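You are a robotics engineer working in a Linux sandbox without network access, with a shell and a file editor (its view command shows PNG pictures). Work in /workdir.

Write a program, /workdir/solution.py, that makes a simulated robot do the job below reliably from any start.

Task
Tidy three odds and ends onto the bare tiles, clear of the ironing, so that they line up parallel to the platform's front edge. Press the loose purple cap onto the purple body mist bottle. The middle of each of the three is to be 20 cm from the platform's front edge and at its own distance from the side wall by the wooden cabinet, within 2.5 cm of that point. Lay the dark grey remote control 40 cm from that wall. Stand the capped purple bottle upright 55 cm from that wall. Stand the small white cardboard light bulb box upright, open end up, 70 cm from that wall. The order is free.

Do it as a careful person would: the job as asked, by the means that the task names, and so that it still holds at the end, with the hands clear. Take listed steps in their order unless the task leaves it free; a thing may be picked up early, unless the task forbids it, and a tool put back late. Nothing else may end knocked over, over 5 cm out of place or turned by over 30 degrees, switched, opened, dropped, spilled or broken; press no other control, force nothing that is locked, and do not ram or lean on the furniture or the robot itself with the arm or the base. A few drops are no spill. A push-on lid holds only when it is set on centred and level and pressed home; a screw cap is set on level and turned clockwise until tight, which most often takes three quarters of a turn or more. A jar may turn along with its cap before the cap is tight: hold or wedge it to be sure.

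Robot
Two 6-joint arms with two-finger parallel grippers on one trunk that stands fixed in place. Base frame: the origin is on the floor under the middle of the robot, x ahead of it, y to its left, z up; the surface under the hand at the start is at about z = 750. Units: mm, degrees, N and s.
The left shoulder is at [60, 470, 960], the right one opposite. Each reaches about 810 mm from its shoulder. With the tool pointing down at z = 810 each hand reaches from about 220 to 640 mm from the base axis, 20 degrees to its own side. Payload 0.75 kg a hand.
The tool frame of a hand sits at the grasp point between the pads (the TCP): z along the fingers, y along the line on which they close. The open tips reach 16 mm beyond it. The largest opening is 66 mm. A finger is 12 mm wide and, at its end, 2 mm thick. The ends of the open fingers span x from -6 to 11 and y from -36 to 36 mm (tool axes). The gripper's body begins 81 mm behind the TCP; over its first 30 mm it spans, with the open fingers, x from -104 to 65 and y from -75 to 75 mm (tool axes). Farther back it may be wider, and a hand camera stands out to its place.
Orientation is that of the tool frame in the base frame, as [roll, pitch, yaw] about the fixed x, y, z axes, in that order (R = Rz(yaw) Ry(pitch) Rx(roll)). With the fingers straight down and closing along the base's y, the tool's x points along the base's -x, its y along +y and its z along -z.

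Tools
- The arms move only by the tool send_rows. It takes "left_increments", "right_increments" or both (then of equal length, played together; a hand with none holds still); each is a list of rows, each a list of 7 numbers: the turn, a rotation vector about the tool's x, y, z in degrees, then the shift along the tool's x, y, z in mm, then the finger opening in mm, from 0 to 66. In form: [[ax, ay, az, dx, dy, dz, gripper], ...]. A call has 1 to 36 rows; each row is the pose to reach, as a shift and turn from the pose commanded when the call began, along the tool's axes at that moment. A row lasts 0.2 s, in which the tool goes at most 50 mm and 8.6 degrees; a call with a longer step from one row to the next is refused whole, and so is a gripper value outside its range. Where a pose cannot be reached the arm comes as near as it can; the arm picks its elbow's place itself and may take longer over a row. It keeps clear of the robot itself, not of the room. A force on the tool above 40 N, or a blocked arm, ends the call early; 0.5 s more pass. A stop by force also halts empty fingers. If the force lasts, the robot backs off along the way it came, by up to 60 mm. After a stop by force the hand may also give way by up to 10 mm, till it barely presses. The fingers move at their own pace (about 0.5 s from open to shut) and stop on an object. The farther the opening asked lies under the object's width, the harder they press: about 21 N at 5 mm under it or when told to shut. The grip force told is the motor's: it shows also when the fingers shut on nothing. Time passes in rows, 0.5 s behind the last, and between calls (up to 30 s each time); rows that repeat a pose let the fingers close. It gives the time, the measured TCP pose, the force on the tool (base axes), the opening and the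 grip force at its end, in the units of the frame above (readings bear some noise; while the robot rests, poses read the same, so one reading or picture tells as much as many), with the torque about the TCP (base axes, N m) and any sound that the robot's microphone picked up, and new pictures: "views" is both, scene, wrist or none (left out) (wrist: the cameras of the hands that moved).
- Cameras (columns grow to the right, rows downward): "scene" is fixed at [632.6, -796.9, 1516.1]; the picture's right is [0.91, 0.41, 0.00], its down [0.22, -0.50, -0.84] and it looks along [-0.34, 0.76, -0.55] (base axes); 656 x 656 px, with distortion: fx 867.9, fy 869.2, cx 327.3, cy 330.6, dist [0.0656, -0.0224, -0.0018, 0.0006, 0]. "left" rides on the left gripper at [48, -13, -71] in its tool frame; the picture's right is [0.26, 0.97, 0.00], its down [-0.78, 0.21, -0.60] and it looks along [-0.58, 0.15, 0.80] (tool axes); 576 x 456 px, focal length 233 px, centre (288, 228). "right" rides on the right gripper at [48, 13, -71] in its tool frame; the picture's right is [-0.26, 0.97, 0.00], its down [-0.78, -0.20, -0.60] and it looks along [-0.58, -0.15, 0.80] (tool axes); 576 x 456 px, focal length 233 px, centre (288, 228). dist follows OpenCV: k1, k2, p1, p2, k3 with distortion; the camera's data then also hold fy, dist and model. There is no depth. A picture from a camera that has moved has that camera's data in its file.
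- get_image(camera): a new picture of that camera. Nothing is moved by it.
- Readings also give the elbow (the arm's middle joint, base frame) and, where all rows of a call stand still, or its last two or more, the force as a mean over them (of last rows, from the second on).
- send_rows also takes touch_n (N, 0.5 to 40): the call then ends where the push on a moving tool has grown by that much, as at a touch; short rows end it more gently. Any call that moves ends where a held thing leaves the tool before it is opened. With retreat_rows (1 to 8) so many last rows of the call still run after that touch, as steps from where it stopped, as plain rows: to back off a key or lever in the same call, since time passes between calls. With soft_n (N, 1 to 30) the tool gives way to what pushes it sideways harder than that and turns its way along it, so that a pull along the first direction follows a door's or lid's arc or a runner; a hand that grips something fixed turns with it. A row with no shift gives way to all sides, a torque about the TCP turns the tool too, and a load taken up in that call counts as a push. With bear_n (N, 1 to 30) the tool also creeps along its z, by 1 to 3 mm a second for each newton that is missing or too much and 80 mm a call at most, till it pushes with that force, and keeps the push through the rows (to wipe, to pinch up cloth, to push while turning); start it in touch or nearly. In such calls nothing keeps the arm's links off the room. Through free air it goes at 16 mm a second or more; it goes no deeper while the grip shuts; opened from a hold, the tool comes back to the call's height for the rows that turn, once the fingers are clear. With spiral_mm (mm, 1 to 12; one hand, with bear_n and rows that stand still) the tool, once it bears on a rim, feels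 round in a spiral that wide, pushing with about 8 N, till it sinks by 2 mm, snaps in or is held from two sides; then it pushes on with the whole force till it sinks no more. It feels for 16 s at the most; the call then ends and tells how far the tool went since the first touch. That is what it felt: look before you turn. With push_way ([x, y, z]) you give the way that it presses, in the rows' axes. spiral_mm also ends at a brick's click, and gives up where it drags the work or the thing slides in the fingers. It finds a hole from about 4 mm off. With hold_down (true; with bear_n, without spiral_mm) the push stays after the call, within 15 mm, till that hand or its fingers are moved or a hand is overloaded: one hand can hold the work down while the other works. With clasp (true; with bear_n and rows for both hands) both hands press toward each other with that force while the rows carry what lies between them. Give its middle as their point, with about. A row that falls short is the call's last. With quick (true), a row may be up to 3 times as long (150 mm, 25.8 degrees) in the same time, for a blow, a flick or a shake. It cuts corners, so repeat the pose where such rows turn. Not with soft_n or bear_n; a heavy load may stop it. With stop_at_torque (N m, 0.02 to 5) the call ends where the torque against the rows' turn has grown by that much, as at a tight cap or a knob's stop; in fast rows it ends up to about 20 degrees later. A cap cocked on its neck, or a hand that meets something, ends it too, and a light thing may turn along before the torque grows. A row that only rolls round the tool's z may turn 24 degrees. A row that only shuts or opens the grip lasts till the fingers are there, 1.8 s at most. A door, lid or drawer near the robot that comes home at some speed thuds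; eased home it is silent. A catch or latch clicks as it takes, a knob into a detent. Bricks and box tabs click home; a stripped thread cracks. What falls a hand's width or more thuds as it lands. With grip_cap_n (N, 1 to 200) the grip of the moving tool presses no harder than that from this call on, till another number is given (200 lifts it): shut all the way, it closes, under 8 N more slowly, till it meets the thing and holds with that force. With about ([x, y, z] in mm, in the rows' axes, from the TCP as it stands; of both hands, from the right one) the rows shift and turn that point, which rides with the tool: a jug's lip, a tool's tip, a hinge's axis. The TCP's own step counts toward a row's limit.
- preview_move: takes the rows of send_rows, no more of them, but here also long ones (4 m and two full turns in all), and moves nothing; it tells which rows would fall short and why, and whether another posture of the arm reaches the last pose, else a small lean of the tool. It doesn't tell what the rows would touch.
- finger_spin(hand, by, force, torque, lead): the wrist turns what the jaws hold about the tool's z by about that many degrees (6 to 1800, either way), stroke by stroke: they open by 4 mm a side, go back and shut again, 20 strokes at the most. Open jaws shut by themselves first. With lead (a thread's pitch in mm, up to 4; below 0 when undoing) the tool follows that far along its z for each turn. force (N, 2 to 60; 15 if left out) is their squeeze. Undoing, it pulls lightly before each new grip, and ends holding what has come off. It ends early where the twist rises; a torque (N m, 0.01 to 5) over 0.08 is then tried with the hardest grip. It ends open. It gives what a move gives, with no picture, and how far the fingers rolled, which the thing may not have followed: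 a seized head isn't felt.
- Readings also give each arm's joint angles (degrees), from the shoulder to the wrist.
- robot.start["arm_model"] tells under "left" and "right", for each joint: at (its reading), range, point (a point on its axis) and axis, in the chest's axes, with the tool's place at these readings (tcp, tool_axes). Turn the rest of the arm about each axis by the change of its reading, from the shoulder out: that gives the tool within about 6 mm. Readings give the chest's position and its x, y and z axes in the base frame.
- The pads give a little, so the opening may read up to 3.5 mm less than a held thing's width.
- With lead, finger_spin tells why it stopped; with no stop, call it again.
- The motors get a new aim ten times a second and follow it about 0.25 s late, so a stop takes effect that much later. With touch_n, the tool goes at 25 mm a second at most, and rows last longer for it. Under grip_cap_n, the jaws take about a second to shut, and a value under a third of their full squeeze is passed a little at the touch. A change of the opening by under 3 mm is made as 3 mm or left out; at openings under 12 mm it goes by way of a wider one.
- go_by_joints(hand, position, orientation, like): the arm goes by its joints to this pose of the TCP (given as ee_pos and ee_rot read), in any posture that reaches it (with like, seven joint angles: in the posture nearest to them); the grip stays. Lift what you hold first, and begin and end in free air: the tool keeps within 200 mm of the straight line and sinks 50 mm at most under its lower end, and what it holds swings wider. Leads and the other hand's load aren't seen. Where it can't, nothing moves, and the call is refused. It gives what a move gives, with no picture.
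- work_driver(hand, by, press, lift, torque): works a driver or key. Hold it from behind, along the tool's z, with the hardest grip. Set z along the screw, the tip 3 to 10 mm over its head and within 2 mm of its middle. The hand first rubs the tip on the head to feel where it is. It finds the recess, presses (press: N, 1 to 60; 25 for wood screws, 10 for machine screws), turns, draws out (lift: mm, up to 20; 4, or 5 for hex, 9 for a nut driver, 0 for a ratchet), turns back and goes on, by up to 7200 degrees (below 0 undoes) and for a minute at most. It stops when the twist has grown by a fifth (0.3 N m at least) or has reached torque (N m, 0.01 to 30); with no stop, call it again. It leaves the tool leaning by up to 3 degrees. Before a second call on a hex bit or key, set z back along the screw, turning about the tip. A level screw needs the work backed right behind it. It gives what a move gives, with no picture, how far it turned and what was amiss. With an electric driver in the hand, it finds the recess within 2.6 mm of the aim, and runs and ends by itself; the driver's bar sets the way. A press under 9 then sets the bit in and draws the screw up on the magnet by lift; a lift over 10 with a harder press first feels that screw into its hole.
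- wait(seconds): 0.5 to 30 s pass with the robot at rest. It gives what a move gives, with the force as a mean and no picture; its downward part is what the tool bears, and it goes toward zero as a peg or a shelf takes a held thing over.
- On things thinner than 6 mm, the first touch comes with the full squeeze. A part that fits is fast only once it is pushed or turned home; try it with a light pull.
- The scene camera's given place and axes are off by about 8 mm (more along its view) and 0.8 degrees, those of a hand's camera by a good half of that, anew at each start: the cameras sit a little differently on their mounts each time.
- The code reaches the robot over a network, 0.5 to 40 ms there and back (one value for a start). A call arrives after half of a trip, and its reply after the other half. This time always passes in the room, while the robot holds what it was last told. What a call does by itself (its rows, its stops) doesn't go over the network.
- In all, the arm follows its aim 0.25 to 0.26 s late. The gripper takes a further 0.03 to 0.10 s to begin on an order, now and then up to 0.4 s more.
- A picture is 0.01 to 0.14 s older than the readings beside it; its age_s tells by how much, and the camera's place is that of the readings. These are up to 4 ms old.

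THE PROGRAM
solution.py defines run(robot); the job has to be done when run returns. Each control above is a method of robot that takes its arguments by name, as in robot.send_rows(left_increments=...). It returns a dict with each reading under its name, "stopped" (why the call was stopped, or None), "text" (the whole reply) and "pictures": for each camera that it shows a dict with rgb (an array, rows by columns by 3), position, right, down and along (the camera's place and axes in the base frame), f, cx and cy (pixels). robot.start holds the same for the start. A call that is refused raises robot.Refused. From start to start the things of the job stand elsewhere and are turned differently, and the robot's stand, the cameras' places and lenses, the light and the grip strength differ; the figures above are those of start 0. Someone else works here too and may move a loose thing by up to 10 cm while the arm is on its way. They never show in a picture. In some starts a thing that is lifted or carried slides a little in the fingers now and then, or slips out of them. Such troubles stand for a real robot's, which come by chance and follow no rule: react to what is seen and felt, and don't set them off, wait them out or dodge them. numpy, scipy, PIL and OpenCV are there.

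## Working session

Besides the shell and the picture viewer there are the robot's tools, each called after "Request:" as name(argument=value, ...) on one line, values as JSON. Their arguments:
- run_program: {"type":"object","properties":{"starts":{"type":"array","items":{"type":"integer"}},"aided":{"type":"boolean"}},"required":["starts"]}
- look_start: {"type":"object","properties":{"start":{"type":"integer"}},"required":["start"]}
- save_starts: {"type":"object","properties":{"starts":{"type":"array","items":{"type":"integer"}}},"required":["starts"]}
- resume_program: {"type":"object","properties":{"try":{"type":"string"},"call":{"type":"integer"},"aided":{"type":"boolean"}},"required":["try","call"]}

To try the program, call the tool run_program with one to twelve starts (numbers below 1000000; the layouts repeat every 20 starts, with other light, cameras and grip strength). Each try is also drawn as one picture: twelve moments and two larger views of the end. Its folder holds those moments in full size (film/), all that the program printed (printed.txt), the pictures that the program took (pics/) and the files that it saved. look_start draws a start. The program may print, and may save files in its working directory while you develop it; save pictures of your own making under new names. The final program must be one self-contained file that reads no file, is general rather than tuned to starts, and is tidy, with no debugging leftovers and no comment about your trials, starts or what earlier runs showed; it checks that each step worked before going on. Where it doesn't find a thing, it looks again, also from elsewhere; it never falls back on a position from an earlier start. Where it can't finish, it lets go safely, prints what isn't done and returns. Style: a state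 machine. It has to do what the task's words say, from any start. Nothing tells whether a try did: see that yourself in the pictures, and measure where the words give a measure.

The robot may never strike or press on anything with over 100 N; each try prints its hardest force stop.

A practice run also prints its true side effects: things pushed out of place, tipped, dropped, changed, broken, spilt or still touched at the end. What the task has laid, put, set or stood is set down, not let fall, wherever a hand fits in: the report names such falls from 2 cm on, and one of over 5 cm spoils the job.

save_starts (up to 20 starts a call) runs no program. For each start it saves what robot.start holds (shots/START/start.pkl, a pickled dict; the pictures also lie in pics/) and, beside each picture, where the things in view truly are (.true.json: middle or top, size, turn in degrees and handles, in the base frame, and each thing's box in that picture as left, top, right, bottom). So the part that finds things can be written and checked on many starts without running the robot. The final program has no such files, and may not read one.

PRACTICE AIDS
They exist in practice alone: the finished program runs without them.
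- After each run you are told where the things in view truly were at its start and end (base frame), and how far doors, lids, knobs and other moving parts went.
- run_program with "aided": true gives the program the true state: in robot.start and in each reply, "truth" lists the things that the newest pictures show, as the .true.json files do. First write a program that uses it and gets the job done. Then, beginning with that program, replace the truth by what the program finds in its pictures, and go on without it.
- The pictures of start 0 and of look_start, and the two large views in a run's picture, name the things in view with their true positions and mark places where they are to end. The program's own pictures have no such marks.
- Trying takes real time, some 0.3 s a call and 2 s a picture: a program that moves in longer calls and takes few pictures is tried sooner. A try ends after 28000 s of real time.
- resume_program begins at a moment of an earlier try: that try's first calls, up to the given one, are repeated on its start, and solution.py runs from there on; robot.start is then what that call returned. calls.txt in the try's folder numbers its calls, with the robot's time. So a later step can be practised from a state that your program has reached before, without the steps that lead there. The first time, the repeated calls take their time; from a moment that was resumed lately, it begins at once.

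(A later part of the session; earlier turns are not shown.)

View /workdir/tmp/a.png

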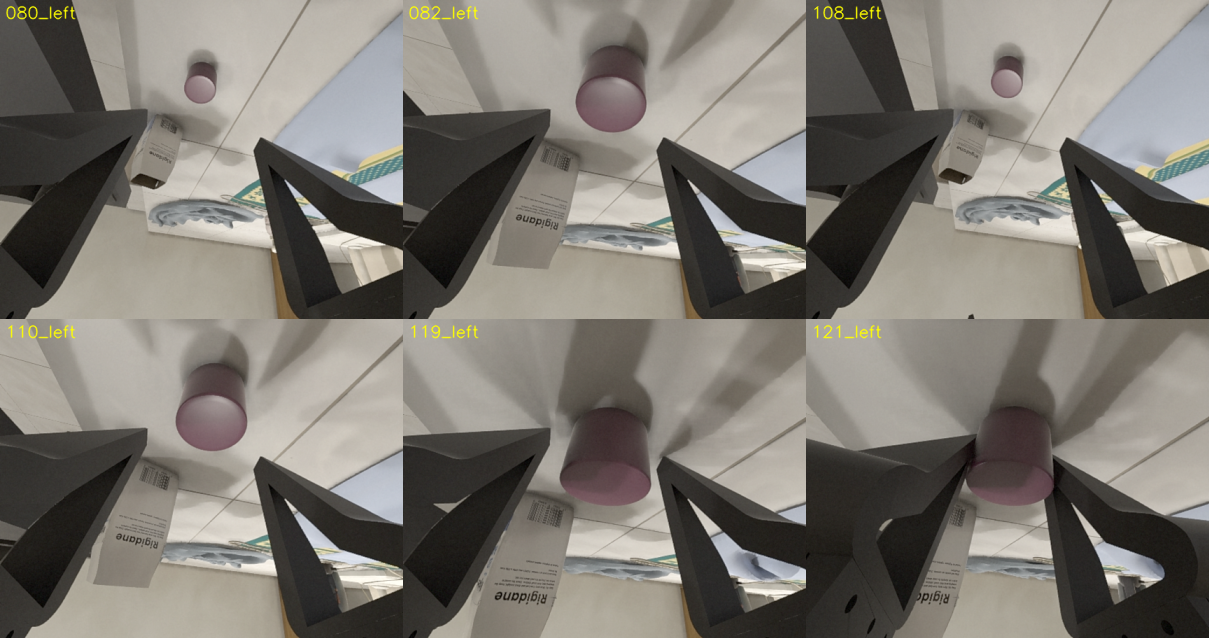

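Request:
run_program(starts=[70002,70105,70208,70311,70414,70517,70600,70709,70812,70915,71018,71119])

```text
start 70002: the program ran to its end; ended at 280 s after 223 calls; force stops 0; side effects: none; picture: runs/028_start70002/film.png
truly, at the start (base frame, mm): body mist bottle middle [495.0, -59.0, 818.0], turned 131.0 degrees; remote control middle [397.0, 292.0, 759.0], turned -70.0 degrees; tiled platform top [820.0, -120.0, 750.0], turned -90.0 degrees; light bulb box middle [365.0, -240.0, 809.0], turned 1.0 degrees; body mist cap middle [370.0, -100.0, 766.0], turned -90.0 degrees; pink eraser middle [350.0, -330.0, 755.0], turned -90.0 degrees
truly, at the end (base frame, mm): body mist bottle middle [460.0, 84.0, 818.0], turned 131.0 degrees; remote control middle [457.0, 234.0, 759.0], turned -180.0 degrees; light bulb box middle [459.0, -67.0, 809.0], turned 1.0 degrees; pink eraser middle [350.0, -330.0, 755.0], turned -90.0 degrees; body mist cap middle [460.0, 84.0, 883.0], turned -75.0 degrees
grip: stopped in row 4 (left hand): the held thing left the tool; the commanded pose is now the measured one
All done.

start 70105: the program ran to its end; ended at 246 s after 193 calls; force stops 0; side effects: none; picture: runs/028_start70105/film.png
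truly, at the start (base frame, mm): body mist bottle middle [319.0, 88.0, 818.0], turned -137.0 degrees; remote control middle [274.0, 343.0, 759.0], turned -70.0 degrees; tiled platform top [770.0, -20.0, 750.0], turned -90.0 degrees; light bulb box middle [408.0, -188.0, 809.0], turned -19.0 degrees; body mist cap middle [320.0, 0.0, 766.0], turned -90.0 degrees; pink eraser middle [300.0, -230.0, 755.0], turned -90.0 degrees
truly, at the end (base frame, mm): body mist bottle middle [412.0, 181.0, 818.0], turned -122.0 degrees; remote control middle [412.0, 332.0, 759.0], turned 0.0 degrees; light bulb box middle [411.0, 33.0, 809.0], turned -1.0 degrees; body mist cap middle [412.0, 181.0, 883.0], turned -71.0 degrees; pink eraser middle [300.0, -230.0, 755.0], turned -90.0 degrees
All done.

start 70208: the program ran to its end; ended at 248 s after 194 calls; force stops 0; side effects: none; picture: runs/028_start70208/film.png
truly, at the start (base frame, mm): body mist bottle middle [411.0, 79.0, 818.0], turned -43.0 degrees; remote control middle [409.0, 323.0, 759.0], turned -70.0 degrees; tiled platform top [820.0, -120.0, 750.0], turned -90.0 degrees; light bulb box middle [324.0, -229.0, 809.0], turned 145.0 degrees; body mist cap middle [370.0, -100.0, 766.0], turned -90.0 degrees; pink eraser middle [350.0, -330.0, 755.0], turned -90.0 degrees
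truly, at the end (base frame, mm): body mist bottle middle [459.0, 82.0, 818.0], turned -42.0 degrees; remote control middle [456.0, 232.0, 759.0], turned 180.0 degrees; light bulb box middle [459.0, -68.0, 809.0], turned 179.0 degrees; pink eraser middle [350.0, -330.0, 755.0], turned -90.0 degrees; body mist cap middle [459.0, 82.0, 883.0], turned -76.0 degrees
All done.

start 70311: the program ran to its end; ended at 279 s after 219 calls; force stops 0; side effects: none; picture: runs/028_start70311/film.png
truly, at the start (base frame, mm): body mist bottle middle [395.0, 2.0, 818.0], turned 40.0 degrees; remote control middle [357.0, 390.0, 759.0], turned -70.0 degrees; tiled platform top [770.0, -120.0, 750.0], turned -90.0 degrees; light bulb box middle [273.0, -229.0, 809.0], turned 67.0 degrees; body mist cap middle [320.0, -100.0, 766.0], turned -90.0 degrees; pink eraser middle [300.0, -330.0, 755.0], turned -90.0 degrees
truly, at the end (base frame, mm): body mist bottle middle [412.0, 77.0, 818.0], turned 40.0 degrees; remote control middle [410.0, 231.0, 759.0], turned 180.0 degrees; light bulb box middle [412.0, -70.0, 809.0], turned 90.0 degrees; pink eraser middle [300.0, -330.0, 755.0], turned -90.0 degrees; body mist cap middle [412.0, 77.0, 883.0], turned -45.0 degrees
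approach: the remote is not where it was
All done.

start 70414: the program ran to its end; ended at 338 s after 263 calls; force stops 0; side effects: none; picture: runs/028_start70414/film.png
truly, at the start (base frame, mm): body mist bottle middle [485.0, -24.0, 818.0], turned -27.0 degrees; remote control middle [443.0, 337.0, 759.0], turned -70.0 degrees; tiled platform top [820.0, -70.0, 750.0], turned -90.0 degrees; light bulb box middle [478.0, -131.0, 809.0], turned -7.0 degrees; body mist cap middle [370.0, -50.0, 766.0], turned -90.0 degrees; pink eraser middle [350.0, -280.0, 755.0], turned -90.0 degrees
truly, at the end (base frame, mm): body mist bottle middle [459.0, 132.0, 818.0], turned -27.0 degrees; remote control middle [458.0, 285.0, 759.0], turned -180.0 degrees; light bulb box middle [459.0, -19.0, 809.0], turned 0.0 degrees; body mist cap middle [459.0, 132.0, 883.0], turned -94.0 degrees; pink eraser middle [350.0, -280.0, 755.0], turned -90.0 degrees
approach: the fingers met something on their way down to the bottle
carry: the bottle has slid in the fingers
All done.

start 70517: the program ran to its end; ended at 248 s after 197 calls; force stops 0; side effects: none; picture: runs/028_start70517/film.png
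truly, at the start (base frame, mm): body mist bottle middle [478.0, 203.0, 819.0], turned -161.0 degrees; remote control middle [377.0, 442.0, 759.0], turned -70.0 degrees; tiled platform top [770.0, -20.0, 750.0], turned -90.0 degrees; light bulb box middle [430.0, -210.0, 809.0], turned 60.0 degrees; body mist cap middle [320.0, 0.0, 766.0], turned -90.0 degrees; pink eraser middle [300.0, -230.0, 755.0], turned -90.0 degrees
truly, at the end (base frame, mm): body mist bottle middle [412.0, 183.0, 818.0], turned -162.0 degrees; remote control middle [409.0, 334.0, 759.0], turned -180.0 degrees; tiled platform top [770.0, -20.0, 750.0], turned -90.0 degrees; light bulb box middle [410.0, 36.0, 809.0], turned 90.0 degrees; body mist cap middle [412.0, 183.0, 883.0], turned -71.0 degrees; pink eraser middle [300.0, -230.0, 755.0], turned -90.0 degrees
All done.

start 70600: the program ran to its end; ended at 247 s after 199 calls; force stops 0; side effects: none; picture: runs/028_start70600/film.png
truly, at the start (base frame, mm): body mist bottle middle [432.0, 27.0, 818.0], turned 69.0 degrees; remote control middle [374.0, 424.0, 759.0], turned -70.0 degrees; tiled platform top [770.0, -70.0, 750.0], turned -90.0 degrees; light bulb box middle [262.0, -140.0, 809.0], turned 170.0 degrees; body mist cap middle [320.0, -50.0, 766.0], turned -90.0 degrees; pink eraser middle [300.0, -280.0, 755.0], turned -90.0 degrees
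truly, at the end (base frame, mm): body mist bottle middle [413.0, 131.0, 818.0], turned 69.0 degrees; remote control middle [411.0, 283.0, 759.0], turned 180.0 degrees; light bulb box middle [410.0, -18.0, 809.0], turned -180.0 degrees; body mist cap middle [413.0, 131.0, 883.0], turned -45.0 degrees; pink eraser middle [300.0, -280.0, 755.0], turned -90.0 degrees
All done.

start 70709: the program ran to its end; ended at 244 s after 194 calls; force stops 0; side effects: none; picture: runs/028_start70709/film.png
truly, at the start (base frame, mm): body mist bottle middle [374.0, 128.0, 818.0], turned -152.0 degrees; remote control middle [279.0, 363.0, 759.0], turned -70.0 degrees; tiled platform top [770.0, -20.0, 750.0], turned -90.0 degrees; light bulb box middle [302.0, -156.0, 809.0], turned 125.0 degrees; body mist cap middle [320.0, 0.0, 766.0], turned -90.0 degrees; pink eraser middle [300.0, -230.0, 755.0], turned -90.0 degrees
truly, at the end (base frame, mm): body mist bottle middle [412.0, 182.0, 818.0], turned -151.0 degrees; remote control middle [411.0, 332.0, 759.0], turned 0.0 degrees; tiled platform top [770.0, -20.0, 750.0], turned -90.0 degrees; light bulb box middle [413.0, 32.0, 809.0], turned 179.0 degrees; body mist cap middle [412.0, 182.0, 883.0], turned -59.0 degrees; pink eraser middle [300.0, -230.0, 755.0], turned -90.0 degrees
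truly, parts that move: top left built-in cupboard drawer slides from 0 (shut) to 353 (open) mm: 0 at the start, 0 to 0 on the way, 0 at the end; middle left built-in cupboard drawer slides from 0 (shut) to 353 (open) mm: 0 at the start, 0 to 0 on the way, 0 at the end
All done.

start 70812: the program ran to its end; ended at 251 s after 203 calls; force stops 0; side effects: none; picture: runs/028_start70812/film.png
truly, at the start (base frame, mm): body mist bottle middle [343.0, 26.0, 818.0], turned 66.0 degrees; remote control middle [375.0, 408.0, 759.0], turned -70.0 degrees; tiled platform top [770.0, -120.0, 750.0], turned -90.0 degrees; light bulb box middle [347.0, -234.0, 809.0], turned 111.0 degrees; body mist cap middle [320.0, -100.0, 766.0], turned -90.0 degrees; pink eraser middle [300.0, -330.0, 755.0], turned -90.0 degrees
truly, at the end (base frame, mm): body mist bottle middle [408.0, 81.0, 818.0], turned 67.0 degrees; remote control middle [406.0, 233.0, 759.0], turned 180.0 degrees; light bulb box middle [408.0, -70.0, 809.0], turned 180.0 degrees; pink eraser middle [300.0, -330.0, 755.0], turned -90.0 degrees; body mist cap middle [408.0, 81.0, 883.0], turned -60.0 degrees
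All done.

start 70915: the program ran to its end; ended at 242 s after 195 calls; force stops 0; side effects: none; picture: runs/028_start70915/film.png
truly, at the start (base frame, mm): body mist bottle middle [438.0, 176.0, 818.0], turned 77.0 degrees; remote control middle [327.0, 520.0, 759.0], turned -70.0 degrees; tiled platform top [770.0, -20.0, 750.0], turned -90.0 degrees; light bulb box middle [401.0, -114.0, 809.0], turned -23.0 degrees; body mist cap middle [320.0, 0.0, 766.0], turned -90.0 degrees; pink eraser middle [300.0, -230.0, 755.0], turned -90.0 degrees
truly, at the end (base frame, mm): body mist bottle middle [412.0, 183.0, 818.0], turned 78.0 degrees; remote control middle [410.0, 334.0, 759.0], turned 180.0 degrees; light bulb box middle [410.0, 35.0, 809.0], turned 1.0 degrees; body mist cap middle [412.0, 183.0, 883.0], turned -90.0 degrees; pink eraser middle [300.0, -230.0, 755.0], turned -90.0 degrees
All done.

start 71018: the program ran to its end; ended at 249 s after 197 calls; force stops 0; side effects: none; picture: runs/028_start71018/film.png
truly, at the start (base frame, mm): body mist bottle middle [432.0, 14.0, 818.0], turned -34.0 degrees; remote control middle [391.0, 380.0, 759.0], turned -70.0 degrees; tiled platform top [820.0, -70.0, 750.0], turned -90.0 degrees; light bulb box middle [359.0, -179.0, 809.0], turned 131.0 degrees; body mist cap middle [370.0, -50.0, 766.0], turned -90.0 degrees; pink eraser middle [350.0, -280.0, 755.0], turned -90.0 degrees
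truly, at the end (base frame, mm): body mist bottle middle [457.0, 131.0, 818.0], turned -34.0 degrees; remote control middle [455.0, 284.0, 759.0], turned 180.0 degrees; light bulb box middle [456.0, -18.0, 809.0], turned 180.0 degrees; body mist cap middle [457.0, 131.0, 883.0], turned -60.0 degrees; pink eraser middle [350.0, -280.0, 755.0], turned -90.0 degrees
All done.

start 71119: the program ran to its end; ended at 300 s after 230 calls; force stops 0; side effects: none; picture: runs/028_start71119/film.png
truly, at the start (base frame, mm): body mist bottle middle [433.0, 8.0, 818.0], turned 17.0 degrees; remote control middle [328.0, 422.0, 759.0], turned -70.0 degrees; tiled platform top [770.0, -20.0, 750.0], turned -90.0 degrees; light bulb box middle [306.0, -139.0, 809.0], turned 14.0 degrees; body mist cap middle [320.0, 0.0, 766.0], turned -90.0 degrees; pink eraser middle [300.0, -230.0, 755.0], turned -90.0 degrees
truly, at the end (base frame, mm): body mist bottle middle [410.0, 185.0, 818.0], turned 17.0 degrees; remote control middle [409.0, 336.0, 759.0], turned -180.0 degrees; light bulb box middle [407.0, 34.0, 809.0], turned 0.0 degrees; body mist cap middle [410.0, 185.0, 883.0], turned -45.0 degrees; pink eraser middle [300.0, -230.0, 755.0], turned -90.0 degrees
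carry: the remote is not in the fingers
All done.
```

View /workdir/runs/028_start71119/film.png

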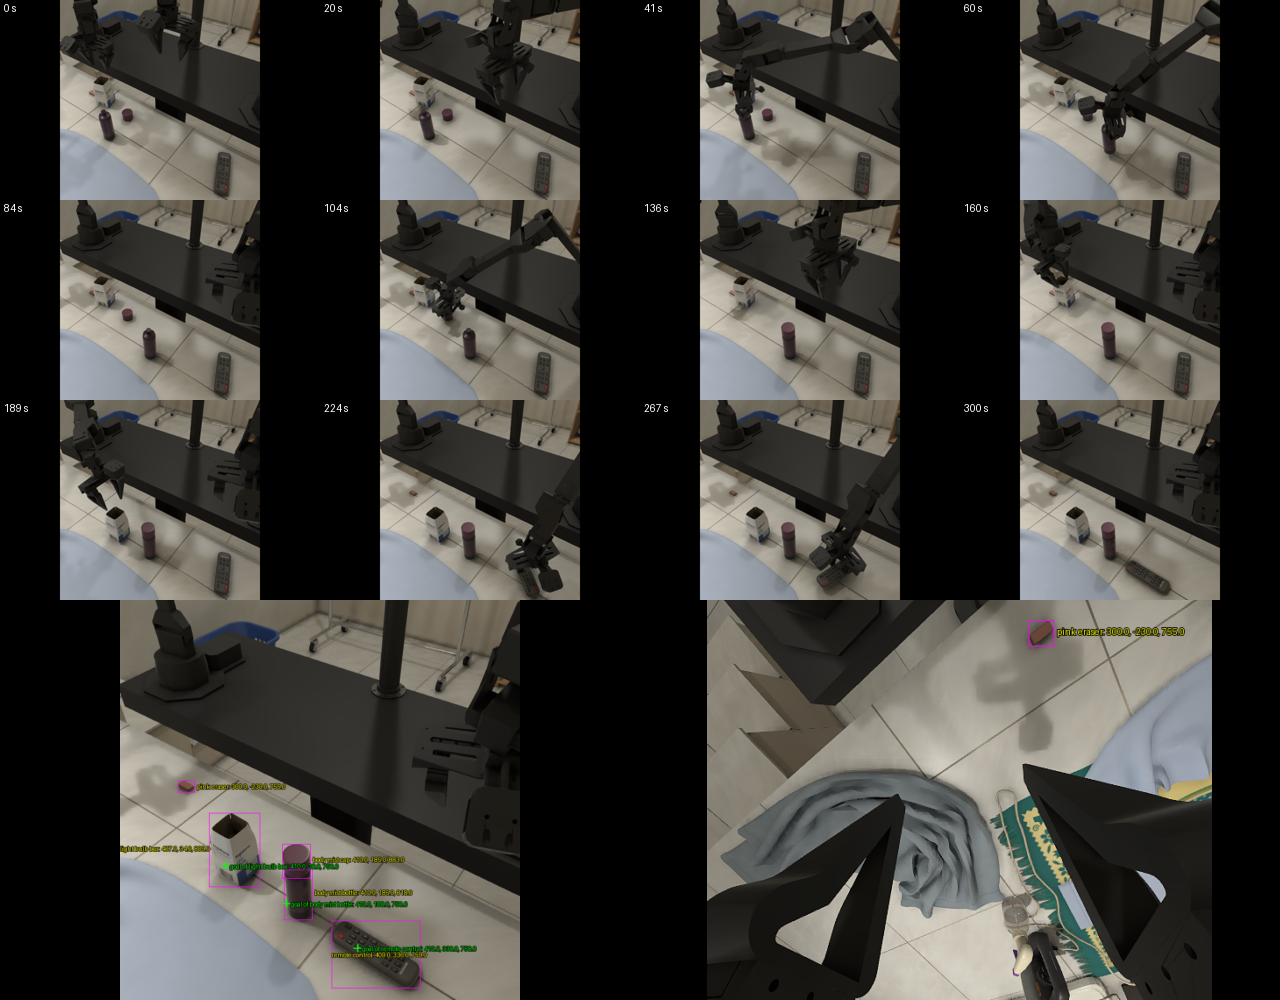

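```bash
cd /workdir; md5sum solution.py runs/025_start301/solution.py runs/026_start310/solution.py runs/028_start71119/solution.py; grep -n "^import\|^from\|open(\|pickle\|truth" solution.py; grep -n "#" solution.py | grep -v -- "----"; for k in "slid in" "left the tool\|not in the fingers" "not where it was" "met something"; do echo "$k: $(grep -l "$k" runs/02[568]_start*/printed.txt | sed 's/.*start//;s/.printed.txt//' | tr '\n' ' ')"; done; grep -l "All done" runs/02[568]_start*/printed.txt | wc -l
```

```text
e267930652379c0198d117cde37e2573  solution.py
e267930652379c0198d117cde37e2573  runs/025_start301/solution.py
e267930652379c0198d117cde37e2573  runs/026_start310/solution.py
e267930652379c0198d117cde37e2573  runs/028_start71119/solution.py
8:import copy
10:import numpy as np
11:import cv2
12:from scipy import ndimage as ndi
13:from scipy.spatial import cKDTree
14:from scipy.spatial.transform import Rotation
282:# The three straight edges that outline a fingertip, in tool axes with y counted from the pad outward.
830:SEAT = 117.5    # height of the cap's rim over the bottle's foot when it is home
855:HOLLOW = -1.45    # the cap's inside is darker than this and its top lighter (logarithm, against the tiles)
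1201:HIGH = 180      # over the tiles, a tool this high passes over everything
1202:LIFT = 25       # a thing is carried this high
1379:# Where the left hand looks from: place, azimuth and tilt in degrees. The right hand mirrors it.
slid in: 316 5083 70414 
left the tool\|not in the fingers: 5083 70002 71119 
not where it was: 303 306 317 319 311 314 316 70311 
met something: 311 314 70414 
36
```

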